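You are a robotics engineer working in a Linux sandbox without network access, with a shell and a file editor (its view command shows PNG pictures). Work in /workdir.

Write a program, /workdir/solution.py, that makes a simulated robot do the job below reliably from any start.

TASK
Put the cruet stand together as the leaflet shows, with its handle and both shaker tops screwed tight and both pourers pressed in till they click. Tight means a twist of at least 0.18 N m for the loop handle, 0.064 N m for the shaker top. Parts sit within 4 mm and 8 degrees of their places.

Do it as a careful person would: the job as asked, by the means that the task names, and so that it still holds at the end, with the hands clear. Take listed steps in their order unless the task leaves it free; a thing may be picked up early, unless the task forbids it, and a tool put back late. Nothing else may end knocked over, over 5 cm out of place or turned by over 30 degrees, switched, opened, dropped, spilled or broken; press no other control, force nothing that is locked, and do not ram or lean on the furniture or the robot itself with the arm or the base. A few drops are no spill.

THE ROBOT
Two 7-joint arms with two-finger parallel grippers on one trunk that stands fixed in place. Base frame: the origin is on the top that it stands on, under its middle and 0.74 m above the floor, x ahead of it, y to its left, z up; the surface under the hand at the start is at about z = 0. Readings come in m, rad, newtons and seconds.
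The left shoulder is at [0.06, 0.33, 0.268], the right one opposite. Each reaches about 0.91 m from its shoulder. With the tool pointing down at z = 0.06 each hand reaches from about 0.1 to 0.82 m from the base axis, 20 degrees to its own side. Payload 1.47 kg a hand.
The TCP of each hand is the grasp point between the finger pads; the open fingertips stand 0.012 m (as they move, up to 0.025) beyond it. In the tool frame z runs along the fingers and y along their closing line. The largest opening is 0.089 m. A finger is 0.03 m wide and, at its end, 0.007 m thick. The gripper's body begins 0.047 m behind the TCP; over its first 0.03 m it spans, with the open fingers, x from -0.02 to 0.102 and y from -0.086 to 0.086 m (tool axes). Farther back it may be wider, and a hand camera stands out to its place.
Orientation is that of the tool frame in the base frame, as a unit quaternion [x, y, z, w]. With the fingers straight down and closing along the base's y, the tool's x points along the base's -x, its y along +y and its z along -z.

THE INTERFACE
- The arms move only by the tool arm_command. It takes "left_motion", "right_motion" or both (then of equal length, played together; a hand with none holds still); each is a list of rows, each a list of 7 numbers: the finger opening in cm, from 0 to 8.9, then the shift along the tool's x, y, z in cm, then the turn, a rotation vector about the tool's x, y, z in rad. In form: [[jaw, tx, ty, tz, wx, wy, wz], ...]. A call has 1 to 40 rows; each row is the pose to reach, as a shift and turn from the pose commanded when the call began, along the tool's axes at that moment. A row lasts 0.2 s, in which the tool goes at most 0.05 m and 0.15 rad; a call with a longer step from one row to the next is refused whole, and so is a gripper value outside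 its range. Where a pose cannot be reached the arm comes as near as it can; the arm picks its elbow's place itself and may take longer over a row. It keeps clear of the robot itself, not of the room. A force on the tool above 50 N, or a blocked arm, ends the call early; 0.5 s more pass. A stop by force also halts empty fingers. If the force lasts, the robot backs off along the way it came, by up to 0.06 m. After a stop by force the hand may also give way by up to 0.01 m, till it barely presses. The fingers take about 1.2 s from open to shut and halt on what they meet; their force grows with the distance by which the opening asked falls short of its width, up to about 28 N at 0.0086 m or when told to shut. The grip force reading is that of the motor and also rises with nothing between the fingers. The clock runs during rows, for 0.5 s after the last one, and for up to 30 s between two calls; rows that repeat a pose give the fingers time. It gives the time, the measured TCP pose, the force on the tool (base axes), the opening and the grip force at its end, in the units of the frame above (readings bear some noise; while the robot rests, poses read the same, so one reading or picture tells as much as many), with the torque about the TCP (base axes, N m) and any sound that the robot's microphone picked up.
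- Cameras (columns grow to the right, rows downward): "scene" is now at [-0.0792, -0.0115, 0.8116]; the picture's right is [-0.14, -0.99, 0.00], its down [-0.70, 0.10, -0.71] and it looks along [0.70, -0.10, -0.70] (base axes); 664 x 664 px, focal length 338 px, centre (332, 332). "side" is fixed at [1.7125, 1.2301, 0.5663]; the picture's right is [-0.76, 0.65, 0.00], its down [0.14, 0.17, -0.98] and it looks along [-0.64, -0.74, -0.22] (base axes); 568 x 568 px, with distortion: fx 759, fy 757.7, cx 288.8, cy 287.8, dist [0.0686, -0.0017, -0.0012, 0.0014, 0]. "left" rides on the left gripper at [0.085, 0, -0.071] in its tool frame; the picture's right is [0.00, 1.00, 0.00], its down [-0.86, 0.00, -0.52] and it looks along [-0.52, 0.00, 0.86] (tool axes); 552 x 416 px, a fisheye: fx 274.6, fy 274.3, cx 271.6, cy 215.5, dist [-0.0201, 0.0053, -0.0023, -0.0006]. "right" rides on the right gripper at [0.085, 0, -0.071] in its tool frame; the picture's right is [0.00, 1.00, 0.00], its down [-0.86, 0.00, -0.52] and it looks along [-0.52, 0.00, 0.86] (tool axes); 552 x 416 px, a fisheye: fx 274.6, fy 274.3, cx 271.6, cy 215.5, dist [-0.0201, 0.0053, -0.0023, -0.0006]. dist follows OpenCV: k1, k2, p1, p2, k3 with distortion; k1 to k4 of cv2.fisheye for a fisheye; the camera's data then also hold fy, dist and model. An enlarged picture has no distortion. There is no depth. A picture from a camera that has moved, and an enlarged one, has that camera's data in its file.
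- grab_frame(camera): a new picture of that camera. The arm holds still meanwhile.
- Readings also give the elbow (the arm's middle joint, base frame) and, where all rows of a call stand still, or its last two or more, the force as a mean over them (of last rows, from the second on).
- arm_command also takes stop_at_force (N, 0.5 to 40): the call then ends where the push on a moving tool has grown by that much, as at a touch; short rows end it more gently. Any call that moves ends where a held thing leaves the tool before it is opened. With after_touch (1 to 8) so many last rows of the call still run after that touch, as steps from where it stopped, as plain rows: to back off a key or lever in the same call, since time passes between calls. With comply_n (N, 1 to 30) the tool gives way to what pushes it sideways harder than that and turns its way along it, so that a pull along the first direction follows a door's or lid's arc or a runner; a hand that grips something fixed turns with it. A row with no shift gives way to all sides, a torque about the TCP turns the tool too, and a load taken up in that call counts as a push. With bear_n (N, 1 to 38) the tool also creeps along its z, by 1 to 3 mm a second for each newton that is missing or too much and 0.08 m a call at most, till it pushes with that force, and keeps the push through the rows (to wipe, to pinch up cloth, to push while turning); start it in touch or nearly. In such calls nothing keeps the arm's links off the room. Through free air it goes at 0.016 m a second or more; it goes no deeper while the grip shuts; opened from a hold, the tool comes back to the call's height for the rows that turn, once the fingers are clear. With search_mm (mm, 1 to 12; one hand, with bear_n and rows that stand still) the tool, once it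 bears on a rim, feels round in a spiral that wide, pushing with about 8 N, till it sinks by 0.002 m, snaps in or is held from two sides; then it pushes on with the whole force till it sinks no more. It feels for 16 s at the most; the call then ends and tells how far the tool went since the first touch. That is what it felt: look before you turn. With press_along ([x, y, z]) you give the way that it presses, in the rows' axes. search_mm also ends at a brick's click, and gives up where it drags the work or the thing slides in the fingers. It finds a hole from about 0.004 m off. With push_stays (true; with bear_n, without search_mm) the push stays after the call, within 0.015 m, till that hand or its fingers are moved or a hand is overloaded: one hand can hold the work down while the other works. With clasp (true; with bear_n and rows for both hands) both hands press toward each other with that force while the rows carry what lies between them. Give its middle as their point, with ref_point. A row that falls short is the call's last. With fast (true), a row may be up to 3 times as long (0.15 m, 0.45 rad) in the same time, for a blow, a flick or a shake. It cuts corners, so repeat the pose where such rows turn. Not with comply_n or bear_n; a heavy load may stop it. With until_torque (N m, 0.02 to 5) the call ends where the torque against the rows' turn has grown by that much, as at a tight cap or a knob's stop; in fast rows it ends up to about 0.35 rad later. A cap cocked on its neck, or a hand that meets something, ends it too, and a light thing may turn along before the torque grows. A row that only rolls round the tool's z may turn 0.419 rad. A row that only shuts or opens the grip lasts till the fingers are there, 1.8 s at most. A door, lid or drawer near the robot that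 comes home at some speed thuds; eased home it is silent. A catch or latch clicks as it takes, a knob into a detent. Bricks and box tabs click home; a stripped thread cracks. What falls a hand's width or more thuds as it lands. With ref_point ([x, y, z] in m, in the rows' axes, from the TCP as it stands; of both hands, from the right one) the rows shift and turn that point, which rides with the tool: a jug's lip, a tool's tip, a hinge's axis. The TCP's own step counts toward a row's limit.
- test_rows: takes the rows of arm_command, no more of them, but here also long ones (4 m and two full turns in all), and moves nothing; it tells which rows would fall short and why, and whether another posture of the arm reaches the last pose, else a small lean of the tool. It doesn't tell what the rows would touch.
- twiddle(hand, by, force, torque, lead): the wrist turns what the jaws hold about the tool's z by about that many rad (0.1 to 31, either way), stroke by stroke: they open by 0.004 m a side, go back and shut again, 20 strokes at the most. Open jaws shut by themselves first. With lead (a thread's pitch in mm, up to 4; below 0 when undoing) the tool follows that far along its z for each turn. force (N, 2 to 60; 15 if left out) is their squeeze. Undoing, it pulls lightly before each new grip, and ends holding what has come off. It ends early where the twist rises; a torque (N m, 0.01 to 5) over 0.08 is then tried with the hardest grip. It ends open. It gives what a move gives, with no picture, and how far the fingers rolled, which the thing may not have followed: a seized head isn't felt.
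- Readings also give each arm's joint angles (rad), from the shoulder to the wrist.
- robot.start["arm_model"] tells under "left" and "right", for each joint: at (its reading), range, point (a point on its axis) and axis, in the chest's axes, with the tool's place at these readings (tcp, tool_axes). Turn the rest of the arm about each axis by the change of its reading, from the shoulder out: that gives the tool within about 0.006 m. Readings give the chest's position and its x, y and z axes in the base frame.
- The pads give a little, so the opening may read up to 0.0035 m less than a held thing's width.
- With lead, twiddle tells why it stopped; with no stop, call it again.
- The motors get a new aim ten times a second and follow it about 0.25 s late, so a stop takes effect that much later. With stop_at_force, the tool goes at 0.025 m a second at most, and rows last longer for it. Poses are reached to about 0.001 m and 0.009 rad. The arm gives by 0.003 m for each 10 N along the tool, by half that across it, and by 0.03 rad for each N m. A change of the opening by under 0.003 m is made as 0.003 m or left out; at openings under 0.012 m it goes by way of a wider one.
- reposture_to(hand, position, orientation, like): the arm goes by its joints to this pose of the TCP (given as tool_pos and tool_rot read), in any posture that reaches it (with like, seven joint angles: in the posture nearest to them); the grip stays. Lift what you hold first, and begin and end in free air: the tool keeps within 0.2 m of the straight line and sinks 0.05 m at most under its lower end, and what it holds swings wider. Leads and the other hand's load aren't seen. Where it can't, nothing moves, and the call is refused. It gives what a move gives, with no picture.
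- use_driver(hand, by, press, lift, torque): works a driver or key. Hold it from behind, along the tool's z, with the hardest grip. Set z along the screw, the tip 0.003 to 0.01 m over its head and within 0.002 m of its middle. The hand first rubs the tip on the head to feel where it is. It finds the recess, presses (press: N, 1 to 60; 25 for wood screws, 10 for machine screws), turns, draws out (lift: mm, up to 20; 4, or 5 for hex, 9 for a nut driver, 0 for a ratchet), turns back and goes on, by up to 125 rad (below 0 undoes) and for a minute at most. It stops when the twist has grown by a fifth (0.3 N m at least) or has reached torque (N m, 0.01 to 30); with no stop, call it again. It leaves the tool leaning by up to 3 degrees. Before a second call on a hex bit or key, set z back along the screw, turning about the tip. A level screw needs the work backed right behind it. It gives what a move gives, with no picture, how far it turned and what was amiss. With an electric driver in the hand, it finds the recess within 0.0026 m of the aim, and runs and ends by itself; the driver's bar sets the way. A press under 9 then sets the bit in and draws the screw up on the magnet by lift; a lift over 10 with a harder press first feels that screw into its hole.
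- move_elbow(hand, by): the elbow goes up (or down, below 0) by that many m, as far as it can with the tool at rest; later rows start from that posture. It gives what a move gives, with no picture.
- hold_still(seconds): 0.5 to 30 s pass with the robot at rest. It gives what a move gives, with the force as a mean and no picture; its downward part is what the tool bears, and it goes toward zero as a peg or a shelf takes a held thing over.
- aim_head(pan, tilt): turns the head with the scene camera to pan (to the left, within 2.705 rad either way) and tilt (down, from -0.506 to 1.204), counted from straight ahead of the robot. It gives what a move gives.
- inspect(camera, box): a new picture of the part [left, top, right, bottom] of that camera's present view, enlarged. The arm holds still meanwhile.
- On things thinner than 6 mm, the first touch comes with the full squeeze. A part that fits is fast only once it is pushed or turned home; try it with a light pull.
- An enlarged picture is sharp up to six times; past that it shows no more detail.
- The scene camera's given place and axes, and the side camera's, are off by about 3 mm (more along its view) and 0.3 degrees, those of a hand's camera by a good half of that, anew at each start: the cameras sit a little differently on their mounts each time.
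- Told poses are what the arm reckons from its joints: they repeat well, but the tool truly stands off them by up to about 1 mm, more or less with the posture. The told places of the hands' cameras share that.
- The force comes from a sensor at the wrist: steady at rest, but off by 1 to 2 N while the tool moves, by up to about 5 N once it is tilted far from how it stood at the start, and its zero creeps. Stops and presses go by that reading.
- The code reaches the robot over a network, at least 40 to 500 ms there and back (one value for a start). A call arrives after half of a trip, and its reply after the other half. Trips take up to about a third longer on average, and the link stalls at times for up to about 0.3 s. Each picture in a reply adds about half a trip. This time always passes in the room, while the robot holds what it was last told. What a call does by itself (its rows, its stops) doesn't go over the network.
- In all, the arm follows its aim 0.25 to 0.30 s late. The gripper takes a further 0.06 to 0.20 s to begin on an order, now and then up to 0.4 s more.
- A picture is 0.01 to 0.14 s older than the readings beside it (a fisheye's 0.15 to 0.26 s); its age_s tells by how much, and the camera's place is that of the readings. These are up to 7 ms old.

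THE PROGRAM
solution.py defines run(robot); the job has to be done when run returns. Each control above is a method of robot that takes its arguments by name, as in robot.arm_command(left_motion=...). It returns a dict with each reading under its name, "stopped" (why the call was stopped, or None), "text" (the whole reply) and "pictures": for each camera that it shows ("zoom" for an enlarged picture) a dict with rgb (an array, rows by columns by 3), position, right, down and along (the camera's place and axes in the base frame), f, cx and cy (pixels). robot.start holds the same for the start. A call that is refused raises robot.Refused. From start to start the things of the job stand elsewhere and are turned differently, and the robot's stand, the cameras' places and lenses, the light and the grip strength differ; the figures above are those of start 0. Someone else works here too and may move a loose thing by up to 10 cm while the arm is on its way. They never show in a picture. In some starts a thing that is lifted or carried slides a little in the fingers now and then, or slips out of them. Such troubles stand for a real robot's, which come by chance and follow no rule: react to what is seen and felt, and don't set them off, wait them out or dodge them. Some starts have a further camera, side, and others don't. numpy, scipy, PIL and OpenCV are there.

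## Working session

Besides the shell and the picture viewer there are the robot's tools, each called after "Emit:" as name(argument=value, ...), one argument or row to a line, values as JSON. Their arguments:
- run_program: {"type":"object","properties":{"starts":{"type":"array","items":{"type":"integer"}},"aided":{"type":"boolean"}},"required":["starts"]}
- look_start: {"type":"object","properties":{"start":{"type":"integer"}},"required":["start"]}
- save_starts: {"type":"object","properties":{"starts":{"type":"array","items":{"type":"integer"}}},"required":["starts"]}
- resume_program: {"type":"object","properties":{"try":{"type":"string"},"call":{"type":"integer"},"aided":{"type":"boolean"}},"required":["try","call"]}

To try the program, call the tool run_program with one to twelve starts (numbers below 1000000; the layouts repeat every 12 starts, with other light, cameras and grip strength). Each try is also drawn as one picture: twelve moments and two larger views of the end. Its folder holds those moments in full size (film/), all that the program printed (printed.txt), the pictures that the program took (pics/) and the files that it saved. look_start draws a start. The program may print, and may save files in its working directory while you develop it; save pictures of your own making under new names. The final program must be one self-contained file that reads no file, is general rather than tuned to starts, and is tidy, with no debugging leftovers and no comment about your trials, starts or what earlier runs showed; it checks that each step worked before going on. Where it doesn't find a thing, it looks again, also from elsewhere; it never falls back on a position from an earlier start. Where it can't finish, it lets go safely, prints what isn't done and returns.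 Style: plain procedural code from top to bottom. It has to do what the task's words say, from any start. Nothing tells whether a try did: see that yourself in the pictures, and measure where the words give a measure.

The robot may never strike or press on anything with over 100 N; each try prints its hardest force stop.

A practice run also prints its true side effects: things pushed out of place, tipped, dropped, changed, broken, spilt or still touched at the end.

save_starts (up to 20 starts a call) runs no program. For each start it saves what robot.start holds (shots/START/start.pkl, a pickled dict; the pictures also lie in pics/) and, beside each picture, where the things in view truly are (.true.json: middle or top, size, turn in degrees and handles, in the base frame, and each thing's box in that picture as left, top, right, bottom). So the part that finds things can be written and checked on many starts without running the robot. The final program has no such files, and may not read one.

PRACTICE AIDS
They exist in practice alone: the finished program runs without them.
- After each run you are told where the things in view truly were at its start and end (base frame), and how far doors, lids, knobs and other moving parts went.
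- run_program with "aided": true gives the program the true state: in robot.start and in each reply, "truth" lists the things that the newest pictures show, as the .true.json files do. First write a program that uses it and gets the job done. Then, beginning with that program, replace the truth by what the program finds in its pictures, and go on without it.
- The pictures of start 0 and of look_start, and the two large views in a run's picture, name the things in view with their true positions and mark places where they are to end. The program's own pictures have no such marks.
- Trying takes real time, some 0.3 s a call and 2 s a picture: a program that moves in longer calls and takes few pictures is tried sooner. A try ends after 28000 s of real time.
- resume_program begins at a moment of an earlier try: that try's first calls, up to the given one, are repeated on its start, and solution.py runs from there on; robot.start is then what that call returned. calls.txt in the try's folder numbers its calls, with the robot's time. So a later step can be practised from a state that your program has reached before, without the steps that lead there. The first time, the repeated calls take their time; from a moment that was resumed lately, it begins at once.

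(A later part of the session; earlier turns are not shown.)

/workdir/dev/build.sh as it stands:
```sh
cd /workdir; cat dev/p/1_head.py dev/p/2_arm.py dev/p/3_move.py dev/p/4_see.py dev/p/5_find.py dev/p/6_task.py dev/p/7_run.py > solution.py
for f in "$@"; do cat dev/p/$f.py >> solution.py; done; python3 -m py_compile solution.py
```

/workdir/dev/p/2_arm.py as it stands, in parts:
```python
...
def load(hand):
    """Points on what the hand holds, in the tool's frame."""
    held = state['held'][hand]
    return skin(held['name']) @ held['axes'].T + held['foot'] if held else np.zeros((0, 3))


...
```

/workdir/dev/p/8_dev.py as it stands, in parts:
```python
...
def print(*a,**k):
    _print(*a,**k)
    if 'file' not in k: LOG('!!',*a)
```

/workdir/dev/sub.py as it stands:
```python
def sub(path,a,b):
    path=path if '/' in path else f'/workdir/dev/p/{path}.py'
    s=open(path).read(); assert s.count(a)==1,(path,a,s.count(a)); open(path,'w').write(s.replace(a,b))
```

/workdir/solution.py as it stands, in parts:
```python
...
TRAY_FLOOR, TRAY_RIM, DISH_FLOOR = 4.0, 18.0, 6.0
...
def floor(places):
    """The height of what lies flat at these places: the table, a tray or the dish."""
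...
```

```bash
cd /workdir; cat dev/p/5_find.py dev/p/7_run.py
```

```text
# ---------------------------------------------------------------- finding things

# The ways in which a thing can rest, as (height of its foot, tilt); the usual way comes first.
RESTS = {'cruet': [(0, 0), (21, 90)], 'shaker': [(0, 0), (16, 90)], 'holder': [(0, 0), (14, 90)],
         'top': [(0, 0), (16, 90), (18, 180)], 'pourer': [(12, 90), (0, 0)], 'handle': [(0, 0), (10.5, 93)]}
# The ways in which a fallen thing may lean on others, as (height of its lowest point, tilt).
LEANS = np.vstack([grid([0, 9], [30, 45, 60, 75, 105, 120, 135]), grid([33], [75, 90, 105])])
MIDDLE = {'cruet': 40, 'shaker': 28, 'holder': 28, 'handle': 48, 'top': 9, 'pourer': 18}
# The things to look for. The plainest come first, and then no longer mislead the search for the others.
SOUGHT = ('dish', 'carrier', 'oil', 'vinegar', 'pepper', 'salt', 'socket 1', 'socket 2', 'socket 3',
          'handle', 'top 1', 'top 2', 'holder', 'pourer 1', 'pourer 2')
TRAYS = ('tray 1', 'tray 2')


def middle(name, poses):
    poses = np.asarray(poses)
    return poses[..., :3] + MIDDLE.get(shape(name), 10) * turn(poses[..., 3], poses[..., 4])[..., 2]


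def is_round(name, tilt):
    """Whether the thing looks the same at any yaw."""
    turns = shape(name) in ('carrier', 'handle', 'tray', 'leaflet') or name == 'dish' and fitted
    return not turns and not 5 < tilt < 175


def doubt(name):
    """Notes that the thing may not be where it was seen."""
    state['doubts'].append((name, middle(name, things[name])))


def doubts(name, poses):
    """By how much these poses of the thing are marked down for earlier doubts."""
    near = [np.linalg.norm(middle(name, poses) - place, axis=-1) < 15 for doubted, place in state['doubts'] if doubted == name]
    return 0.12 * sum(near)


def rating(views, name, poses, slack):
    """How well the pictures show the thing at each pose, by its outline and its colour."""
    rates = match(views, edges(name), poses, slack)
    if name.split()[0] in COLOUR:
        gap = np.linalg.norm((colours(views, name, poses) - COLOUR[name.split()[0]]) / [0.15, 0.3, 0.5], axis=1)
        rates -= (0.4 if shape(name) in ('tray', 'shaker') else 0.12) * np.clip(gap - 1.2, 0, 3)
    if name == 'handle':  # it stands in a socket, and hardly on the bare table
        rates -= 0.1 * ((floor(poses) == 0) & (poses[:, 4] < 5))
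    return rates


def leans(name, pose):
    """Whether a thing that does not stand lies across something."""
    if not 5 < pose[4] < 175:
        return False
    points = obstacles(name)
    axis = placed(line((0, 0, 0), (0, 0, skin(name)[:, 2].max()), 3), pose)
    return cKDTree(points[points[:, 2] > 10, :2]).query(axis[:, :2])[0].min() < 6


def refine(views, name, model, pose, size, slack):
    """The best pose near this one, resting in the same way, and how well its outline shows."""
    moves = [[1, 0, 0, 0, 0], [0, 1, 0, 0, 0]]
    if not is_round(name, pose[4]):
        by = 0.4 if shape(name) in ('tray', 'leaflet') else 1.5
        moves.append([*np.cross(middle(name, pose) - pose[:3], [0, 0, np.radians(by)]), by, 0])
    if leans(name, pose):
        moves.append([*(-MIDDLE[shape(name)] * np.radians(3) * turn(*pose[3:])[:, 0]), 0, 3])
    elif 5 < pose[4] < 175:
        height, tilt = min(RESTS[shape(name)], key=lambda rest: abs(rest[1] - 90))
        pose = np.array([*pose[:2], floor(middle(name, pose)) + height, pose[3], tilt])
    return climb(lambda poses, step: match(views, model, poses, max(step, slack)), pose, moves, size, slack / 4)


def scan(views, name, poses, step):
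    """The best pose near any of these, which lie about step apart, and its rating."""
    model = edges(name)
    for thin, keep in ((len(model) // 24 | 1, max(3000, len(poses) // 30)), (len(model) // 70 | 1, 1500)):
        rates = [match(views, model[::thin], part, step * 0.6) for part in np.array_split(poses, 1 + len(poses) // 80000)]
        poses = poses[np.argsort(-np.concatenate(rates))[:keep]]
    rates = rating(views, name, poses, step * 0.6)
    found = []
    for _ in range(8):
        best = poses[np.argmax(rates)]
        found.append(refine(views, name, model, best, step / 2, step / 4)[0])
        rates[(np.linalg.norm(poses[:, :3] - best[:3], axis=1) < 2.5 * step) & (np.abs(wrap(poses[:, 3] - best[3])) < 25)] = -1
    rates = rating(views, name, np.array(found), step / 4) - doubts(name, np.array(found))
    return found[np.argmax(rates)], rates.max()


def search_among(views, name, places, rests, step, favour):
    """The best pose of the thing at any of these places, resting in any of these ways, and its rating plus the favour."""
    yaws = np.arange(0, 180, 4) if shape(name) == 'tray' else np.arange(0, 360, 12)
    poses = np.vstack([grid([0], [0], [height], [0] if is_round(name, tilt) else yaws, [tilt]) for height, tilt in rests])
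    poses[:, :2] -= middle(name, poses)[:, :2]
    pose, rate = scan(views, name, (places[:, None] + poses).reshape(-1, 5), step) if len(places) else (None, 0)
    return pose, rate + favour


def search(views, name):
    """Searches for the thing in each way that it can rest: round where it was last, then on the whole table."""
    step = {'tray': 12, 'dish': 6, 'carrier': 5}.get(shape(name), 4)
    places = grid(np.arange(340, 770, step), np.arange(-680, 720, step), [0], [0], [0])
    trays = np.array([pose for other, pose in things.items() if shape(other) == 'tray' and other != name])
    if shape(name) == 'tray' and len(trays):
        places = places[np.linalg.norm(places[:, :2] - trays[0, :2], axis=1) > 200]
    elif len(trays):
        places = places[places[:, 0] < trays[:, 0].max() + 190]
        places[:, 2] = floor(places) * (name != 'dish')
    if len(state['cloth']):
        places = places[cKDTree(state['cloth'][:, :2]).query(places[:, :2])[0] > 5]
    rests, found = RESTS.get(shape(name), [(0, 0)]), []
    if name in things and shape(name) in RESTS:
        near = places[np.linalg.norm(places[:, :2] - state['fallen'].get(name, things[name][:2]), axis=1) < 130]
        beside = near[cKDTree(obstacles(name)[:, :2]).query(near[:, :2])[0] < 25]
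        leaning = [(base - (skin(name) @ turn(0, tilt)[2]).min(), tilt) for base, tilt in LEANS]
        found = [search_among(views, name, near, [rest], step, 0.12) for rest in rests]
        found.append(search_among(views, name, beside, leaning, step, 0.09))
    enough = 0.6 if found else 0.5
    for rest in rests:
        if not any(rate > enough for _, rate in found):
            found.append(search_among(views, name, places, [rest], step, 0 if rest == rests[0] else -0.05))
    return max(found, key=lambda item: item[1])


def note(name, pose):
    """Notes where a thing is. It takes along what sits on it."""
    old = things.get(name, pose)
    by = pose[3] - old[3]
    for part in things.keys() & PARTS:
        offset = things[part][:3] - old[:3]
        if offset[2] > 3 and np.linalg.norm(offset[:2]) < (75 if name == 'dish' else 8):
            things[part] = np.array([*placed(offset, [*pose[:3], by, 0]), things[part][3] + by, things[part][4]])
    things[name] = pose


def blank(views, points):
    """Wipes out the edges near these points, which a thing that has been found accounts for."""
    for view in views:
        view['lines'][nearest(view, points) < 1e5] = view['blur'] = 0


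def blank_long_lines(views):
    """Wipes out straight edges that are longer than any part has, such as those of the trays and the table."""
    detector = cv2.createLineSegmentDetector(cv2.LSD_REFINE_NONE, 0.5)
    for view in views:
        for channel in cv2.split(np.uint8(15 * np.sqrt(view['rgb'] + 8.0))):
            found = detector.detect(channel)[0]
            for a, b in [] if found is None else found.reshape(-1, 2, 2).round().astype(int):
                if np.linalg.norm(b - a) > len(channel) / 3:
                    cv2.line(view['lines'], a.tolist(), b.tolist(), (0, 0), 5)
        view['blur'] = 0


def find_cloth(views):
    """Points over a heap of red cloth, which is taken to rise steeply from its edge."""
    xs, ys = np.arange(250, 800, 6), np.arange(-800, 1000, 6)
    places = grid(xs, ys, [0], [0], [0])
    colour = cv2.GaussianBlur(colours(views, 'cloth', places).reshape(len(xs), len(ys), 3), (0, 0), 1.5)
    red = ((colour[..., 0] > 0.31) & (colour[..., 1] < 0.28)).astype(np.uint8)
    red = cv2.morphologyEx(red, cv2.MORPH_OPEN, cv2.getStructuringElement(cv2.MORPH_ELLIPSE, (13, 13)))
    places[:, 2] = np.minimum(7 * cv2.distanceTransform(red, cv2.DIST_L2, 3).ravel(), 140)
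    return places[places[:, 2] > 0, :3]


def find_leaflet():
    """The leaflet stands next to the arms; the head's camera looks down on it."""
    call('aim_head', pan=0, tilt=1.2)
    rows, columns = state['robot'].start['pictures']['scene']['rgb'].shape[:2]
    box = [columns // 5, rows // 5, columns * 4 // 5, rows * 4 // 5]
    view = prepare(call('inspect', camera='scene', box=box)['pictures']['zoom'])
    poses = grid(np.arange(100, 320, 8), np.arange(-400, 400, 8), [0], np.arange(-20, 21, 2), [0])
    pose, rate = scan([view], 'leaflet', poses, 8)
    if rate > 0.3:
        things['leaflet'] = pose


def account_for(views, name, pose):
    note(name, pose)
    for part in [name] + fitted * (name == 'dish'):
        if part not in TRAYS:
            blank(views, placed(skin(part), things[part]))


def check_or_search(views, names):
    """Checks that each of these things is where it was, and searches for the others. Returns the missing ones."""
    unknown, missing = [], []
    for name in names:
        known = name in things and name not in (state['loose'], *state['fallen']) and not doubts(name, things[name])
        pose, rate = refine(views, name, edges(name), things[name], 2, 1) if known else (None, 0)
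        account_for(views, name, pose) if rate > 0.4 else unknown.append(name)
    for name in unknown:
        pose, rate = search(views, name)
        if name == state['loose']:  # these pictures do not tell a part in its seat from that seat
            seat = things[name] if seated(name) else seat_pose(name)
            pose, rate = max((pose, rate), (seat, max(0.31, 0.6 - doubts(name, seat))), key=lambda item: item[1])
        account_for(views, name, pose) if rate > 0.3 else missing.append(name)
    return missing


def identify(views):
    """Finds everything in these pictures. Returns the missing parts."""
    state['cloth'] = find_cloth(views)
    if len(state['cloth']):
        blank(views, state['cloth'] * [1, 1, 0])
    check_or_search(views, TRAYS)
    blank_long_lines(views)
    names = [name for name in SOUGHT if name not in fitted and (name != 'socket 3' or name in things)]
    return [name for name in check_or_search(views, names) if name in PARTS]


def fingers(hand):
    """Points on the hand's fingers, in the base frame."""
    tcp, tool = measured(hand)
    return hand_skin(hand_boxes(width(hand) + 4)[:2], 6) @ tool.T + tcp


def survey():
    """Looks down on the table with both hands. What is not found is looked for again from elsewhere."""
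    if 'leaflet' not in things:
        find_leaflet()
    for shift in ([0, 0, 0, 0, 0], [50, 40, -30, 0, 0], [-30, -40, 0, 0, 10]):
        views = []
        for hand in HANDS:
            use(hand)
            for y in (100, 290, 480):
                travel(hand, station(hand, y) + shift)
                for x, aside in grid([455, 620], [-120, 120]):
                    views.append(photo(hand, np.array([x, state['pose'][hand][1] + aside, 0]), 135))
                    blank(views[-1:], fingers(hand))
        missing = identify(views)
        if not missing:
            return
    raise RuntimeError(f'the {missing[0]} is nowhere to be seen')


def locate(view, name, pose, cover):
    """The pose of a thing in a close picture, near the given one, and its rating."""
    model = in_sight(view, edges(name), pose, cover)
    shifts = np.arange(-8, 9, 2)
    poses = pose + grid(shifts, shifts, [0], [0] if is_round(name, pose[4]) else np.arange(-12, 13, 3), [0])
    rates = match([view], model, poses, 1.2) - 0.015 * seated(name) * np.linalg.norm(poses[:, :2] - pose[:2], axis=1)
    return refine([view], name, model, poses[np.argmax(rates)], 1, 0.4)


def look(hand, name):
    """Finds a thing exactly, in a close picture of where it should be. Returns the picture, and whether it is beyond doubt."""
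    view = photo(hand, middle(name, things[name]), 110 if name in ('dish', 'carrier') else 68)
    tcp, tool = measured(hand)
    held = state['held'][hand]
    others = obstacles(name, held and held['name'], name == 'dish' and 'carrier')
    cover = np.vstack([others, fingers(hand), load(hand) @ tool.T + tcp])
    pose, rate = locate(view, name, things[name], cover)
    if shape(name) == 'top' and is_round(name, pose[4]) and not seated(name):
        flipped = np.array([*placed(np.array([0, 0, 18]), pose), pose[3], 180 - pose[4]])
        flipped, better = locate(view, name, flipped, cover)
        if better > max(rate + 0.1, 0.4):
            things[name] = flipped
            raise RuntimeError(f'the {name} lies the other way up')
    if rate < 0.3:
        doubt(name)
        raise RuntimeError(f'the {name} is not where it should be')
    note(name, pose)
    if rate > 0.45:
        state['doubts'] = [(other, place) for other, place in state['doubts'] if other != name or np.linalg.norm(place - middle(name, pose)) > 15]
    return view, rate > 0.45


def calibrate(hand):
    """Looks at the dish from three sides. The part of its place that turns with the hand is the camera's error."""
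    use(hand)
    terms, places = [], []
    for yaw in middle_yaw(hand, things['dish']) + np.array([-110, 0, 110]):
        travel(hand, [*things['dish'][:2], 150, yaw, 0])
        views = [look(hand, 'dish')[0]]
        places += list(climb(lambda poses, step: match(views, edges('dish'), poses, step), things['dish'], np.eye(5)[:3], 2)[0][:3])
        terms += list(np.hstack([np.eye(3)[:, :2], -measured(hand)[1]]))
    fit = np.linalg.lstsq(terms, places, rcond=None)[0]
    if np.abs(terms @ fit - places).max() > 1.5:
        raise RuntimeError('the dish has moved between the pictures')
    state['lens'][hand]['eye'] += fit[2:]
    things['dish'][:2] = fit[:2]


STEPS = [
    ('setting out the dish', place_dish), *[('checking the cameras', calibrate, hand) for hand in HANDS],
    ('fitting the carrier', fit_carrier), ('screwing on the handle', fit_handle),
    *[(f'setting in the {name}', fill_ring, name) for name in ('holder', 'pepper', 'salt')],
    *[(f'screwing on {name}', fit_top, name) for name in ('top 1', 'top 2')],
    *[(f'setting in the {name}', fill_ring, name) for name in ('oil', 'vinegar')],
    *[(f'pressing in {name}', fit_pourer, name) for name in ('pourer 1', 'pourer 2')],
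]


def attempt(step, *args):
    """Runs a step and tells whether it worked. After a mishap the hands let go, and everything is looked for afresh."""
    state['failed'].clear()
    for mishaps in range(12):
        try:
            if mishaps or not things:
                for hand in HANDS:
                    let_go(hand)
                survey()
            step(*args)
            return True
        except (RuntimeError, state['robot'].Refused) as mishap:
            print(f'Mishap: {mishap}.')
    return False


def run(robot):
    begin(robot)
    left = list(STEPS)
    while left and attempt(*left[0][1:]):
        del left[0]
    for hand in HANDS * 2:
        try:
            let_go(hand)
            park(hand)
        except (RuntimeError, robot.Refused) as mishap:
            print(f'Mishap: {mishap}.')
    print(f'Not done: {"; ".join(step[0] for step in left)}.' if left else 'The cruet stand is together.')
```

```bash
cd /workdir; sed -n 1,290p dev/p/6_task.py
```

```text
# ---------------------------------------------------------------- taking and setting down

# Grips on a thing that stands: its width, the fingers' opening, the height of the TCP over its foot,
# and the pitches of the hand in the order of preference.
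GRIP = {
    'dish': (9.5, 40, 75, [0]), 'carrier': (18, 40, 68, [0]), 'handle': (8, 40, 76, [0]),
    'holder': (28, 40, 63.7, [30, -30, 20, -20]), 'shaker': (32, 44, 63.7, [30, -30, 20, -20]),
    'top': (32, 44, 29.7, [30, -30]), 'cruet': (21, 34, 123, [0]), 'pourer': (24, 34, 32, [-45]),
}
# Grips on a thing that lies, from which a quarter turn stands it up: width, opening, the TCP's place along it, pitch.
TIP = {'pourer': (24, 34, 32, 45), 'top': (32, 44, 26, 60), 'shaker': (32, 44, 48, 45), 'holder': (28, 40, 48, 45),
       'cruet': (42, 54, 66, 45), 'handle': (16, 60, 40, 48)}
# Grips on a thing that lies, from straight above: width, opening, places along it, and the pads' depth under its axis.
LIFTS = {
    'pourer': [(24, 32, (18, 11, 25, 5, 31), 3), (23.5, 32, (18, 11, 25), -3), (6, 14, (43, 48), 3), (14, 20, (-7, -9), 2.5)],
    'top': [(32, 42, (7, 0, 14), 5)], 'shaker': [(32, 42, (28, 18, 38), 5)], 'holder': [(28, 38, (28, 18, 38), 5)],
    'cruet': [(42, 52, (40, 28, 52), 5)], 'handle': [(16, 26, (24, 12), 4), (49, 60, (71.5,), 3)],
}
SLIDE = 16  # how far a carried thing may have slid down in the fingers
AROUND = np.arange(0, 360, 10.0)
DABS = 0.55 * np.sqrt(np.arange(32))[:, None] * heading(137.5 * np.arange(32))  # a spiral of places round a hole


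def nearer_hand(name):
    return min(HANDS, key=lambda hand: np.linalg.norm(things[name][:2] - shoulder(hand)[:2]))


def sizes(name):
    """The width at which the thing is held as it rests now, and the opening for that."""
    return (TIP if things[name][4] > 45 else GRIP)[shape(name)][:2]


def grips(hand, name, pose, pitch):
    """The hand's poses that hold the thing, were it at this pose. If it does not stand, they can tip it up."""
    kind = shape(name)
    if pose[4] < 45:
        yaws = {'carrier': pose[3] + AROUND[::9], 'handle': pose[3] + AROUND[9::18]}.get(kind, AROUND)
        height, aside = pose[2] + GRIP[kind][2], 24.3 * np.sin(np.radians(pitch)) * (kind == 'pourer')
    else:
        aside, pitch = TIP[kind][2:]
        height = floor(middle(name, pose)) + heading(pitch) @ [24.5, 15, 0] + 1.3
        yaws, aside = ([pose[3]], aside) if pose[4] < 135 else (AROUND, 13.7)
    return within_wrist(hand, [[*(pose[:2] + aside * heading(yaw)[:2]), height, yaw, pitch] for yaw in yaws])


def best(hand, poses, opening, points):
    """The pose with the most room, and that room. Among roomy poses the wrist's middle is preferred."""
    gaps = merit(hand, poses, opening, points)
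    i = np.argmax(np.minimum(gaps, 12) - np.abs(poses[:, 3] - middle_yaw(hand, poses)) / 100 - np.arange(len(poses)) / 1000)
    return poses[i], gaps[i]


def grasp(hand, name, options, fit=None):
    """Looks at the thing twice from close by, and shuts the fingers on it at the best of options(pose)."""
    size, opening = fit or sizes(name)
    use(hand)
    grip, gap = best(hand, options(things[name]), opening, obstacles(name))
    if gap < 0.5:
        doubt(name)
        travel(hand, [*things[name][:2], 210, middle_yaw(hand, things[name]), 0])
        look(hand, name)
        raise RuntimeError(f'there is no room to take the {name}')
    # A part in its seat is found by what it sits on, unless the camera looks straight down on it.
    shown = SEATS[name][0] if seated(name) and grip[4] < 15 else name
    # A standing loop shows its yaw only when it is seen face on.
    aside = np.copysign(90, middle_yaw(hand, grip) - grip[3]) * (shown == 'handle' and things[name][4] < 45)
    state['jaw'][hand] = state['opening'] = opening
    travel(hand, grip + [0, 0, 60, aside, 0])
    for turned, height in ((aside, 55), (0, 35)):
        sure = look(hand, shown)[1]
        poses = options(things[name])
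        grip = poses[np.argmin(np.linalg.norm(poses - grip, axis=1))]
        glide(hand, [grip + [0, 0, 55, turned, 0], grip + [0, 0, height, turned, 0]])
    state['rest'] = reading(hand, 'ft_force'), reading(hand, 'ft_torque')
    move(hand, grip, step=6, stop_at_force=6)
    if actual(hand)[2] > grip[2] + 2 or not -4 < set_jaws(hand, 0) - size < 2.5:
        state['failed'].append(grip)
        if not sure:
            doubt(name)
        raise RuntimeError(f'the fingers did not get hold of the {name}')


def hold(hand, name):
    """Notes how the hand holds the thing, which the fingers have set in their middle."""
    pose, grip = things[name], state['pose'][hand]
    tcp, tool = measured(hand)
    state['held'][hand] = dict(name=name, origin=grip, foot=(pose[:3] - tcp) @ tool * [1, 0, 1],
                               axes=tool.T @ turn(grip[3] if is_round(name, pose[4]) else pose[3], pose[4]))
    state.update(loose=None, fallen={})


def carried(hand, pose):
    """The pose of what the hand holds, were the hand at this pose."""
    held, tool = state['held'][hand], tool_axes(pose)
    axes = tool @ held['axes']
    yaw = np.degrees(np.arctan2(-axes[0, 1], axes[1, 1]))
    tilt = np.degrees(np.arctan2(axes[:, 2] @ heading(yaw), axes[2, 2]))
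    return np.array([*(pose[:3] + tool @ held['foot']), yaw + 180 * (tilt < -45), abs(tilt)])


def check_hold(hand):
    """Looks at what the hand holds, for how far it has slid down and how far aside the camera takes it to be."""
    held = state['held'][hand]
    name, pose = held['name'], carried(hand, actual(hand))
    tcp, tool = measured(hand)
    pose[:3] = tcp + tool @ held['foot']
    view = photo(hand, middle(name, pose), 110 if name == 'carrier' else 55)
    model = in_sight(view, edges(name), pose, fingers(hand))
    moves = [[*tool[:, 1], 0, 0]]
    if name != 'handle':  # its loop is seen edge on, which does not show its height
        moves.append([0, 0, 1, 0, 0])
        poses = pose + grid([0], [0], np.arange(-SLIDE, 2), [0], [0])
        pose = poses[np.argmax(match([view], model, poses, 0.8))]
    pose, rate = climb(lambda poses, step: match([view], model, poses, step), pose, moves, 0.8)
    if rate > 0.25:
        held['foot'] = (pose[:3] - tcp) @ tool


def carrying_to(hand, place, yaw, pitch):
    """The hand's pose, at this yaw and pitch, that brings the foot of what it holds to the place."""
    foot = tool_axes([0, 0, 0, yaw, pitch]) @ state['held'][hand]['foot']
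    return np.array([*(np.asarray(place)[:3] - foot), yaw, pitch])


def lower(hand, goal, clear, force=5):
    """Goes down to the goal, feeling its way for the last clear mm. Returns how far over the goal it is stopped."""
    glide(hand, raised(goal, clear))
    move(hand, raised(goal, -3), step=force / 2, stop_at_force=force)
    return actual(hand)[2] - goal[2]


def release(hand):
    state['held'][hand] = None
    set_jaws(hand, state['opening'])
    glide(hand, raised(actual(hand), 60), step=15)


def let_go(hand):
    """After a mishap: puts back what the hand still holds, opens it and lifts it clear."""
    held = state['held'][hand]
    if held and width(hand) > 1:
        if not held.get('returned'):
            held['returned'] = True
            travel(hand, raised(held['origin'], 25))
        move(hand, [*state['pose'][hand][:2], held['origin'][2] - 3, *state['pose'][hand][3:]], step=3, stop_at_force=5)
    state['held'][hand] = None
    if state['jaw'][hand] == 0:
        set_jaws(hand, state['opening'])
    if state['pose'][hand][2] < 220:
        move(hand, raised(actual(hand), 60), step=5, stop_at_force=8)


# ---------------------------------------------------------------- things that lie, or stand in a tight place

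def open_spots(hand, points):
    """A few places that are well clear of these points and handy for the hand, the best one first."""
    homes = np.array([things[n] for n in things if shape(n) in ('tray', 'dish')])
    spots = grid(homes[:, 0].mean() + np.arange(-90, 121, 15), np.arange(homes[:, 1].min() - 120, homes[:, 1].max() + 121, 15))
    far = np.linalg.norm(spots - [500, 0.75 * shoulder(hand)[1]], axis=1)
    rates = np.minimum(cKDTree(points[:, :2]).query(spots)[0], 70) - far / 30
    chosen = []
    for _ in range(10):
        chosen.append(spots[np.argmax(rates)])
        rates[np.linalg.norm(spots - chosen[-1], axis=1) < 50] = -np.inf
    return chosen


def put_down(hand, name):
    """Sets the part that has just been taken down in the open, turned as far toward its usual rest as the wrist allows."""
    hold(hand, name)
    pitches = np.arange(-45, 61)
    tilts = np.array([carried(hand, np.array([0, 0, 0, 0, pitch]))[4] for pitch in pitches])
    height, tilt = min(RESTS[shape(name)], key=lambda rest: max(np.abs(tilts - rest[1]).min(), 3))
    pitch = pitches[np.argmin(np.abs(tilts - tilt))]
    points = obstacles(name)
    body = np.vstack([load(hand), hand_skin(hand_boxes(width(hand))[:1], 8)])
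    plans = []
    for spot in open_spots(hand, points):
        for goal in within_wrist(hand, [[*spot, 0, yaw, pitch] for yaw in AROUND[::2]]):
            goal[:2] += spot - middle(name, carried(hand, goal))[:2]
            goal[2] = floor(spot) - (body @ tool_axes(goal)[2]).min()
            pose = np.array([*carried(hand, goal)[:2], floor(spot) + height, carried(hand, goal)[3], tilt])
            gap = merit(hand, goal, state['opening'], points)[0]
            if tilt > 45 and gap > 0:  # it has to be taken again
                gap = min(gap, merit(hand, grips(hand, name, pose, 0), TIP[shape(name)][1], points).max())
            plans.append((min(gap, 15) - abs(goal[3] - state['pose'][hand][3]) / 100, gap, goal, pose))
        _, gap, goal, pose = max(plans, key=lambda plan: plan[0])
        if gap > 6:
            break
    if gap < 0.5:
        raise RuntimeError(f'there is no room to put the {name} down')
    travel(hand, raised(goal, 30))
    lower(hand, goal, SLIDE)
    things[name] = pose
    release(hand)
    look(hand, name)


def roll_clear(hand, name):
    """Rolls a lying thing under the shut fingertips, to the side where it has more room. It goes half as far as they do."""
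    size, _, places, _ = LIFTS[shape(name)][0]
    crown = np.array([0, 0, places[0]])
    tree = cKDTree(obstacles(name)[:, :2])
    sides = things[name][3] + np.array([90, -90])
    way = max(heading(sides), key=lambda way: tree.query((placed(crown, things[name]) + 20 * way)[:2])[0])
    grasp(hand, name, lambda pose: within_wrist(
        hand, [[*(placed(crown, pose) - 9 * way + [0, 0, size / 2 + 26]), yaw, 0] for yaw in sides]), (0, 0))
    push(hand, [0, 0, 7], state['rest'][0])
    move(hand, state['pose'][hand] + [*(36 * way), 0, 0], step=4)
    things[name] = things[name] + [*(18 * way), 0, 0]
    release(hand)
    look(hand, name)


def take_lying(hand, name):
    """Takes a lying thing from straight above, after rolling it clear if there is no room for the fingers."""
    def options(pose, places, depth):
        return within_wrist(hand, [[*(placed(np.array([0, 0, along]), pose) + [0, 0, 24.3 - depth]), pose[3] + flip, 0]
                                   for along in places for flip in (0, 180)])
    lifts = LIFTS[shape(name)]
    for rolls_left in (2, 1, 0):
        # A grip over the axis stays above the rims, wherever they are, and so needs less room.
        gaps = [best(hand, options(things[name], places, depth), opening, obstacles(name))[1] * (4 if depth < 0 else 1)
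                for _, opening, places, depth in lifts]
        if max(gaps) > 2.5 or not rolls_left:
            break
        roll_clear(hand, name)
    size, opening, *where = lifts[np.argmax(np.minimum(gaps, 4))]
    grasp(hand, name, lambda pose: options(pose, *where), (size, opening))


def from_above(hand, name, pose):
    """Upright grips on a thing that stands either way up, also with the thing off the middle of the pads."""
    poses = grips(hand, name, np.array([*pose[:2], floor(pose), 0, 0]), 0)
    return np.array([grip + [*(by * heading(grip[3])), 0, 0] for by in (0, 7, -7) for grip in poses])


def make_ready(hand, name):
    """Moves a part from a tight place into the open, and stands it up. A pourer is tipped up only on its way."""
    for moves in range(3):
        pose, points, pitches = things[name], obstacles(name), GRIP[shape(name)][3]
        gap = max(best(hand, grips(hand, name, pose, pitch), sizes(name)[1], points)[1] for pitch in pitches)
        tight = gap < 3 and not moves
        if leans(name, pose) or tight and not is_round(name, pose[4]) and pose[4] > 5:
            take_lying(hand, name)
        elif tight and pitches[0]:
            grasp(hand, name, lambda pose: from_above(hand, name, pose))
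        elif pose[4] > 45 and shape(name) != 'pourer':
            grasp(hand, name, lambda pose: grips(hand, name, pose, 0))
        else:
            return
        put_down(hand, name)


# ---------------------------------------------------------------- the stand as a whole

def turn_stand(hand, by):
    """Lifts the stand just off the table by its handle, and turns it."""
    def options(pose):
        poses = grips(hand, 'handle', pose, 0)
        return poses[[np.argmin(np.abs(poses[:, 3] + by / 2 - middle_yaw(hand, pose)))]]
    grasp(hand, 'handle', options)
    start = state['pose'][hand]
    move(hand, raised(start, 9), step=3)
    stopped = move(hand, start + [0, 0, 9, by, 0], swing=6, until_torque=0.15)
    end = np.array([*start[:3], state['pose'][hand][3], 0])
    move(hand, raised(end, -3), step=2, stop_at_force=16)
    note('dish', things['dish'] + end - start)
    release(hand)
    look(hand, 'dish')
    if stopped:
        raise RuntimeError('the stand did not turn freely')


def present(hand, rate, enough):
    """Turns the stand, if need be, till rate() finds enough room for the work at hand."""
    rates, kept = [], dict(things)
    for by in sorted(range(-160, 181, 20), key=abs):
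        note('dish', things['dish'] + [0, 0, 0, by, 0])
        rates.append((min(rate(), enough), -abs(by), by))
        things.update(kept)
        if rates[-1][0] >= enough or 'handle' not in fitted:
            break
    by = max(rates)[2]
    parts = int(np.ceil(abs(by) / 120))
    for _ in range(parts):
        turn_stand(hand, by / parts)
```

```bash
cd /workdir; sed -n 290,560p dev/p/6_task.py; cat dev/p/8_dev.py; cat dev/brief.sh
```

```text
def plan_setting(hand, name):
    """The hand's pose that sets the part in its seat, at a pitch at which it can be taken too, and the room."""
    _, opening, _, pitches = GRIP[shape(name)]
    points = obstacles(name, SEATS[name][0])
    plans = []
    for pitch in pitches:
        goal, gap = best(hand, grips(hand, name, seat_pose(name), pitch), opening, points[points[:, 2] > 40])
        if gap > 0:
            gap = min(gap, best(hand, grips(hand, name, things[name], pitch), sizes(name)[1], obstacles(name))[1] + 3)
        plans.append((min(gap, 6), -len(plans), goal))
        if gap >= 6:
            break
    gap, _, goal = max(plans)
    return goal, gap


def feel_for_seat(hand, goal, sunk, force):
    """Dabs round a rim with what the hand holds, till it sinks to less than sunk mm over the goal."""
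    for aside in DABS:
        pose = actual(hand)
        if pose[2] - goal[2] < sunk:
            break
        dab = goal + [*aside, 0, 0]
        glide(hand, [raised(pose, 3), [*dab[:2], pose[2] + 3, *dab[3:]]], step=2)
        move(hand, raised(dab, -3), step=force / 2, stop_at_force=force)


def deliver(hand, name, yaw, pitch):
    """Carries the part over its seat, looks at the part and the seat once more, and lowers it into that seat."""
    base, _, entry = SEATS[name]
    hold(hand, name)
    lookout = carrying_to(hand, raised(seat_pose(name), entry + 24), yaw, pitch)
    if base != 'dish':
        lookout[:3] += 35 * heading(yaw) if pitch > 0 else [0, 0, 55]
        lookout = best(hand, lookout + grid([0], [0], [0, 25, 50, 75], [0], [0]), width(hand), obstacles(name))[0]
    travel(hand, lookout)
    check_hold(hand)
    look(hand, base)
    goal = carrying_to(hand, seat_pose(name), yaw, pitch)
    if base != 'dish' and pitch > 0:
        travel(hand, raised(goal, entry + SLIDE))
    sunk, force = min(entry * 0.55, SLIDE), 5 if base == 'dish' else 3
    lower(hand, goal, entry + SLIDE, force)
    feel_for_seat(hand, goal, sunk, force)
    # A threaded part that sinks no deeper anywhere has slid in the fingers, and its thread has caught.
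    if actual(hand)[2] - goal[2] > (SLIDE if shape(name) in ('handle', 'top') else sunk):
        raise RuntimeError(f'the {name} does not go into its seat')
    if actual(hand)[2] - goal[2] > 1.5:
        move(hand, [*actual(hand)[:2], *raised(goal, -3)[2:]], step=2, stop_at_force=5)
    things[name] = pose = np.array([*seat_pose(name)[:3], carried(hand, goal)[3], 0])
    state.update(loose=name, turned=0.0, sunk=0.0)
    release(hand)
    look(hand, name)
    if not seated(name):
        doubt(name)
        raise RuntimeError(f'the {name} is not in its seat')
    if name == 'handle':  # the stud centres it better than a picture shows
        things[name] = pose


def insert(name):
    """Sets a part loosely in its seat, unless it is there already."""
    if not seated(name):
        hand = nearer_hand(name)
        make_ready(hand, name)
        present(hand, lambda: plan_setting(hand, name)[1], 5)
        goal, gap = plan_setting(hand, name)
        if gap < 0.5:
            raise RuntimeError(f'there is no room to set the {name}')
        grasp(hand, name, lambda pose: grips(hand, name, pose, goal[4]))
        deliver(hand, name, *goal[3:])


def hand_at_stand():
    """The hand that has worked last."""
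    return min(HANDS, key=lambda hand: np.linalg.norm(state['pose'][hand][:2] - things['dish'][:2]))


# ---------------------------------------------------------------- the steps

def square_up(hand):
    """Takes the dish's square post anew till the opening shows that the pads lie on its faces."""
    way = 1
    for _ in range(6):
        before = width(hand)
        off = np.degrees(np.arcsin(np.clip((before / 8.1) ** 2 - 1, 0, 1))) / 2
        if off < 3:
            return
        set_jaws(hand, 24)
        glide(hand, state['pose'][hand] + [0, 0, 0, way * off, 0])
        if set_jaws(hand, 0) > before + 0.2:
            way = -way
    raise RuntimeError('the fingers do not lie square on the post')


def place_dish():
    """Sets the dish where both hands can work on it and get round it, with its post at a known yaw."""
    hand = nearer_hand('dish')
    points = obstacles('dish')
    spots = grid(np.arange(470, 561, 10), np.arange(-200, 201, 10), [0])
    free = cKDTree(points[points[:, 2] < 30, :2]).query(spots[:, :2])[0]
    spot = spots[np.argmin(np.linalg.norm(spots - [500, 10, 0], axis=1) + 10 * np.maximum(0, 138 - free))]
    grasp(hand, 'dish', lambda pose: grips(hand, 'dish', pose, 0)[::9])
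    square_up(hand)
    hold(hand, 'dish')
    goal = carrying_to(hand, spot, state['pose'][hand][3] + wrap(10 - state['pose'][hand][3], 90), 0)
    travel(hand, raised(goal, 24))
    if lower(hand, goal, SLIDE) > SLIDE - 2:
        raise RuntimeError('the dish does not come down on the table')
    things['dish'] = np.array([*spot, 190, 0])
    release(hand)
    look(hand, 'dish')
    state['site'] = things['dish'][:2].copy()


def fit_carrier():
    if not seated('carrier'):
        # The post's yaw holds only as long as nothing has moved or touched the dish.
        if np.linalg.norm(things['dish'][:2] - state.pop('site', np.inf)) > 8:
            place_dish()
            del state['site']
        hand = nearer_hand('carrier')

        def options(pose):
            poses = grips(hand, 'carrier', pose, 0)
            return poses[np.abs(poses[:, 3] + wrap(things['dish'][3] - pose[3]) - middle_yaw(hand, things['dish'])) < 140]
        grasp(hand, 'carrier', options)
        deliver(hand, 'carrier', state['pose'][hand][3] + wrap(things['dish'][3] - things['carrier'][3]), 0)
    things['dish'][3] = things['carrier'][3]
    fitted.append('carrier')


def tighten_handle(hand, force):
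    """Turns the handle on in small steps and returns the twist. A loop that is nearly in line is brought into line."""
    push(hand, [0, 0, force], state['rest'][0])
    most = 0
    for _ in range(12):
        send(hand, state['pose'][hand] - [0, 0, 0, 3, 0])
        twist = (reading(hand, 'ft_torque') - state['rest'][1])[2]
        most = max(most, twist)
        if most > 0.28 and not (twist == most < 0.5 and 4 < wrap(state['pose'][hand][3] - things['dish'][3], 180) < 20):
            break
    return most


def fit_handle():
    things.setdefault('socket 3', things['handle'] * [1, 1, 1, 0, 0])  # the one in which the handle stands
    insert('handle')
    hand = hand_at_stand()
    grasp(hand, 'handle', lambda pose: grips(hand, 'handle', pose, 0))
    goal, last = state['pose'][hand].copy(), middle_yaw(hand, things['dish']) - 90
    force = twist = 0
    for _ in range(16):
        move(hand, [*goal[:2], goal[2] - 2, *state['pose'][hand][3:]])
        goal[2:4] = goal[2] - (state['pose'][hand][3] - last) / 360, last
        stopped = move(hand, raised(goal, -2), until_torque=0.1)
        if stopped:
            force = min(force + 5, 20)
            twist = tighten_handle(hand, force)
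        things['handle'][2:4] = max(74, goal[2] - GRIP['handle'][2]), actual(hand)[3] + 90
        if twist > 0.25:
            break
        if not stopped:
            move(hand, goal)
            set_jaws(hand, 68)
            glide(hand, goal + [0, 0, 0, 180, 0], swing=23)
            set_jaws(hand, 0)
    else:
        raise RuntimeError('the handle does not come tight')
    yaw = things['handle'][3]
    set_jaws(hand, 14)
    release(hand)
    look(hand, 'dish')
    things['handle'][2:4] = 74, yaw
    fitted.append('handle')


def fill_ring(name):
    insert(name)
    fitted.append(name)


def stroke_range(hand, name):
    """The widest run of poses, counter-clockwise, through which the hand can turn a top on its shaker."""
    runs = [[]]
    for pitch in GRIP['top'][3]:
        poses = grips(hand, name, raised(seat_pose(name), -4), pitch)
        poses = poses[np.argsort(poses[:, 3])]
        runs.append([])
        for pose, gap in zip(poses, merit(hand, poses, 40, obstacles(name, SEATS[name][0]), lift=14)):
            runs[-1].append(pose) if gap > 2.5 else runs.append([])
    return np.array(max(runs, key=len))


def fit_top(name):
    """Screws a top down. The push keeps the shaker from turning along till the twist is about twice what is asked."""
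    insert(name)
    hand = hand_at_stand()
    present(hand, lambda: len(stroke_range(hand, name)), 9)
    run = stroke_range(hand, name)
    if len(run) < 4:
        raise RuntimeError(f'there is no room to turn the {name}')
    grasp(hand, name, lambda pose: np.array([[*pose[:2], pose[2] + GRIP['top'][2], *grip[3:]] for grip in run]))
    entry, first, last = state['pose'][hand], run[-1, 3], run[0, 3]
    tight, limit = False, state['turned'] + 1400
    while not tight and state['turned'] < limit:
        start, press = state['pose'][hand], 8 if state['turned'] < 1000 else 12
        move(hand, raised(start, -press))
        height = actual(hand)[2]
        stopped = move(hand, [*start[:2], start[2] - press, last, start[4]], until_torque=0.09)
        stroke = start[3] - actual(hand)[3]
        state['turned'] += max(stroke, 10)
        state['sunk'] += height - actual(hand)[2]
        tight = stopped and state['sunk'] > 3 and state['turned'] > (600 if stroke < 50 else 900)
        if not stopped:
            move(hand, raised(state['pose'][hand], press))
        things[name][2] = seat_pose(name)[2] - min(6, state['turned'] / 130)
        set_jaws(hand, 40)
        glide(hand, [*entry[:2], things[name][2] + GRIP['top'][2] + 2, first, entry[4]])
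        set_jaws(hand, 0)
    goal = state['pose'][hand]
    push(hand, [0, 0, 13], state['rest'][0])
    move(hand, [*state['pose'][hand][:3], min(entry[3], first - 30), entry[4]], swing=4)
    move(hand, raised(actual(hand), -1))
    set_jaws(hand, 40)
    glide(hand, [*goal[:3], *entry[3:]])
    release(hand)
    look(hand, name)
    if not tight:
        raise RuntimeError(f'the {name} does not come tight')
    fitted.append(name)


def fit_pourer(name):
    """Sets a pourer in its cruet's neck, and presses on its collar, with the spout between the fingers, till it clicks."""
    state['snapped'] = False
    insert(name)
    hand, cruet = hand_at_stand(), SEATS[name][0]

    def plan():
        poses = within_wrist(hand, [[*raised(things[name], 50)[:3], yaw, 0] for yaw in AROUND])
        return best(hand, poses, 12, obstacles(name, cruet))
    present(hand, lambda: plan()[1], 5)
    goal, gap = plan()
    if gap < 0.5:
        raise RuntimeError(f'there is no room to press the {name}')
    use(hand)
    state['jaw'][hand] = 12
    travel(hand, raised(goal, 55))
    look(hand, name)
    goal[:2] = things[name][:2]
    rest = reading(hand, 'ft_force')
    if abs(lower(hand, raised(goal, -4), 45) - 4) > 4:
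        doubt(name)
        raise RuntimeError(f'the fingers did not come down on the collar of the {name}')
    for force in (10, 17, 24, 31, 38):
        if not state['snapped']:
            push(hand, [0, 0, force], rest)
    move(hand, raised(actual(hand), 10))
    glide(hand, raised(goal, 55))
    look(hand, name)
    if not state['snapped']:
        raise RuntimeError(f'the {name} did not click')
    fitted.append(name)


# ---- development logger
import sys, re, pickle, time, traceback
NAMES={'cruet stand dish':'dish','ring carrier':'carrier','oil cruet':'oil','vinegar cruet':'vinegar','salt shaker':'salt','pepper shaker':'pepper','toothpick holder':'holder','loop handle':'handle','pourer':'pourer','shaker top':'top'}
DEV=dict(n=0,calls=0,truth=[],pic=None,views=[])
def LOG(*a):
    with open('log.txt','a') as f: print(*a,file=f)
def R1(p): return np.round(np.array(p,float),1).tolist()
def true_poses(truth):
    out=[]
    for t in truth:
        n=NAMES.get(t['name'])
        if not n: continue
        c=np.array(t['centre'])*1000; L=t['size'][2]*1000
        p=np.array([*(c-turn(t['yaw'],t['tilt'])@[0,0,L/2]),t['yaw'],t['tilt']])
        if t['tilt']<10: p=np.array([c[0],c[1],t['foot_top_z'][0]*1000,t['yaw'],t['tilt']])
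        if n=='handle' and t['tilt']<10: p[3]+=90
        if n=='carrier': p[:3]+=turn(t['yaw'],0)@[0,8.55,0]
        out.append((n,p,c))
    return out
def versus(name,pose,truth):
    k=name.split()[0]; lying=pose[4]>45; half={'pourer':27,'top':9,'salt':30.5,'pepper':30.5,'holder':34,'handle':48,'oil':55,'vinegar':55}.get(k,0)
    c=pose[:3]+turn(pose[3],pose[4])[:,2]*half*lying
    cand=[((c-(cc if lying else p[:3])),p) for n,p,cc in true_poses(truth) if n==k]
    if not cand: return ''
    d,p=min(cand,key=lambda a:np.linalg.norm(a[0])); return f'ERR {R1(d)} true yaw {p[3]:.0f} tilt {p[4]:.0f}'
def pack(pic): return {k:(cv2.imencode('.png',v)[1] if k=='rgb' else v) for k,v in pic.items()}
def stash(tag,**more):
    DEV['n']+=1
    pickle.dump(dict(things={k:v.copy() for k,v in things.items()},fitted=list(fitted),state={k:v for k,v in state.items() if k not in('robot','reply')},
        reply={k:v for k,v in state['reply'].items() if k!='pictures'},calls=DEV['calls'],**more),open(f'{tag}{DEV["n"]:03d}.pkl','wb'))
    return DEV['n']
_call=call
def call(control,**args):
    r=_call(control,**args); DEV['calls']+=1
    if control=='inspect':
        DEV['truth']=r.get('truth',[]); DEV['pic']=r['pictures']['zoom']; DEV['views']=DEV['views'][-23:]+[dict(pic=DEV['pic'],truth=DEV['truth'],hand=args['camera'])]
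    if control in('arm_command','reposture_to'):
        h=args.get('hand') or ('left' if 'left_motion' in args else 'right')
        extra=[l for l in r['text'].split('\n') if not re.match(r'(time|left|right|chest|head|truth)',l)]
        extra=[re.sub(r'; the commanded pose.*','',e).replace('the force on the tool changed by as much as was asked','TOUCH').replace('the torque grew by the amount asked','TORQUE') for e in extra]
        f=sys._getframe(1); names=[]
        while f and len(names)<3:
            if f.f_code.co_name not in('send','move','glide'): names.append(f.f_code.co_name)
            f=f.f_back
        p=actual(h); p[3]=wrap(p[3])
        LOG(f"#{DEV['calls']} {r['time']:.0f} {'<'.join(names[:2])} {h[0]} {R1(p)} F{r[h+'_ft_force']} T{r[h+'_ft_torque'][2]} w{r[h+'_gripper_width']*1000:.1f}",np.round(r[h+'_joint angles'],2).tolist(),*[e[:400] for e in extra])
    return r
_locate=locate
def locate(view,name,pose,cover):
    pose,rate=_locate(view,name,pose,cover)
    n=stash('k',pic=pack(DEV['pic']),name=name,truth=DEV['truth'],eye=view['eye'],axes=view['axes'],found=(pose,rate),cover=cover.astype(np.float16))
    LOG(f'   LOOK k{n:03d} {name} {R1(pose)} rate {rate:.2f} moved {np.linalg.norm(pose[:2]-things[name][:2]):.1f}',versus(name,pose,DEV['truth']))
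    return pose,rate
_check_hold=check_hold
def check_hold(hand):
    held=state['held'][hand]; before=held['foot'].copy(); _check_hold(hand); view=DEV['view']; pose,rate=DEV['climb']; name=held['name']; tcp,tool=measured(hand)
    n=stash('k',pic=pack(DEV['pic']),name=name,truth=DEV['truth'],eye=view['eye'],axes=view['axes'],found=(pose,rate),cover=fingers(hand).astype(np.float16))
    LOG(f'   INHAND k{n:03d} {name} shift',R1((pose[:3]-tcp-tool@before)@turn(actual(hand)[3],0)),f'rate {rate:.2f}',versus(name,pose,DEV['truth']))
_climb=climb
def climb(*a,**k):
    DEV['climb']=_climb(*a,**k); return DEV['climb']
_photo=photo
def photo(hand,place,size):
    view=_photo(hand,place,size); DEV['views'][-1].update(eye=view['eye'],axes=view['axes']); DEV['view']=view; return view
_identify=identify
def identify(views):
    t=time.process_time(); n=stash('s',views=[dict(v,pic=pack(v['pic'])) for v in DEV['views']]); missing=_identify(views)
    truth=[t_ for v in DEV['views'] for t_ in v['truth']]
    LOG(f'   SURVEY s{n:03d} missing {missing} {time.process_time()-t:.0f} s')
    for k,p in things.items(): LOG('      ',k,R1(p),versus(k,p,truth))
    return missing
_search=search
def search(views,name):
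    pose,rate=_search(views,name); LOG(f'      search {name} {rate:.2f}'); return pose,rate
_best=best
def best(hand,poses,opening,points):
    p,g=_best(hand,poses,opening,points)
    if sys._getframe(1).f_code.co_name=='grasp': LOG('   GRASP',hand,R1(p),'gap',round(g,1),'opening',opening)
    return p,g
_lower=lower
def lower(hand,goal,clear,force=5):
    s=_lower(hand,goal,clear,force); LOG('   LOWER short',round(s,1),'aside',R1((actual(hand)-goal)[:3]@turn(goal[3],0))[:2]); return s
_feel=feel_for_seat
def feel_for_seat(hand,goal,sunk,force):
    c=DEV['calls']; _feel(hand,goal,sunk,force)
    if DEV['calls']>c: LOG('   FEEL calls',DEV['calls']-c,R1((actual(hand)-goal)[:3]@turn(goal[3],0)))
_attempt=attempt
def attempt(step,*args):
    n=stash('a'); LOG(f'== STEP {step.__name__} {args} a{n:03d} after call {DEV["calls"]}'); ok=_attempt(step,*args)
    if step.__name__=='calibrate': LOG('   CAL',R1(state['lens'][args[0]]['eye']))
    return ok
_print=print
def print(*a,**k):
    _print(*a,**k)
    if 'file' not in k: LOG('!!',*a)
#!/bin/bash
# usage: brief.sh RUN [pattern]
grep -v '^#' /workdir/runs/$1/log.txt | grep -v '^       [a-z]' | sed -e 's/\.0\b//g' -e 's/, /,/g' -e 's/ true yaw/ y/' -e 's/ tilt 0$//' -e 's/^ *//' -e 's/ opening [0-9]*//' | cut -c1-150
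```

```bash
cd /workdir; cp -r dev/p dev/old10; python3 - <<'E'
exec(open('/workdir/dev/sub.py').read())
sub('5_find', """    if name == 'handle':  # it stands in a socket, and hardly on the bare table
        rates -= 0.1 * ((floor(poses) == 0) & (poses[:, 4] < 5))""", """    if name == 'handle':  # it stands in a socket on a tray, and hardly anywhere else
        rates -= 0.1 * ((floor(poses) != TRAY_FLOOR) & (poses[:, 4] < 5))""")
E
bash dev/build.sh; wc solution.py; tail -5 solution.py; grep -n "open(\|pickle\|truth" solution.py
```

```text
 1622 10285 78020 solution.py
            let_go(hand)
            park(hand)
        except (RuntimeError, robot.Refused) as mishap:
            print(f'Mishap: {mishap}.')
    print(f'Not done: {"; ".join(step[0] for step in left)}.' if left else 'The cruet stand is together.')
```

```bash
cd /workdir; python3 - <<'E'
import json,glob,collections
c=collections.Counter()
for f in sorted(glob.glob('shots/*/pics/*scene*.true.json')):
    d=json.load(open(f))
    L=d if isinstance(d,list) else d.get('things',d)
    for t in L:
        if t['name']=='loop handle':
            c[(round(t['foot_top_z'][0],3),round(t['tilt']))]+=1
print(c)
E
```

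```text
Counter({(0.004, 0): 72})
```

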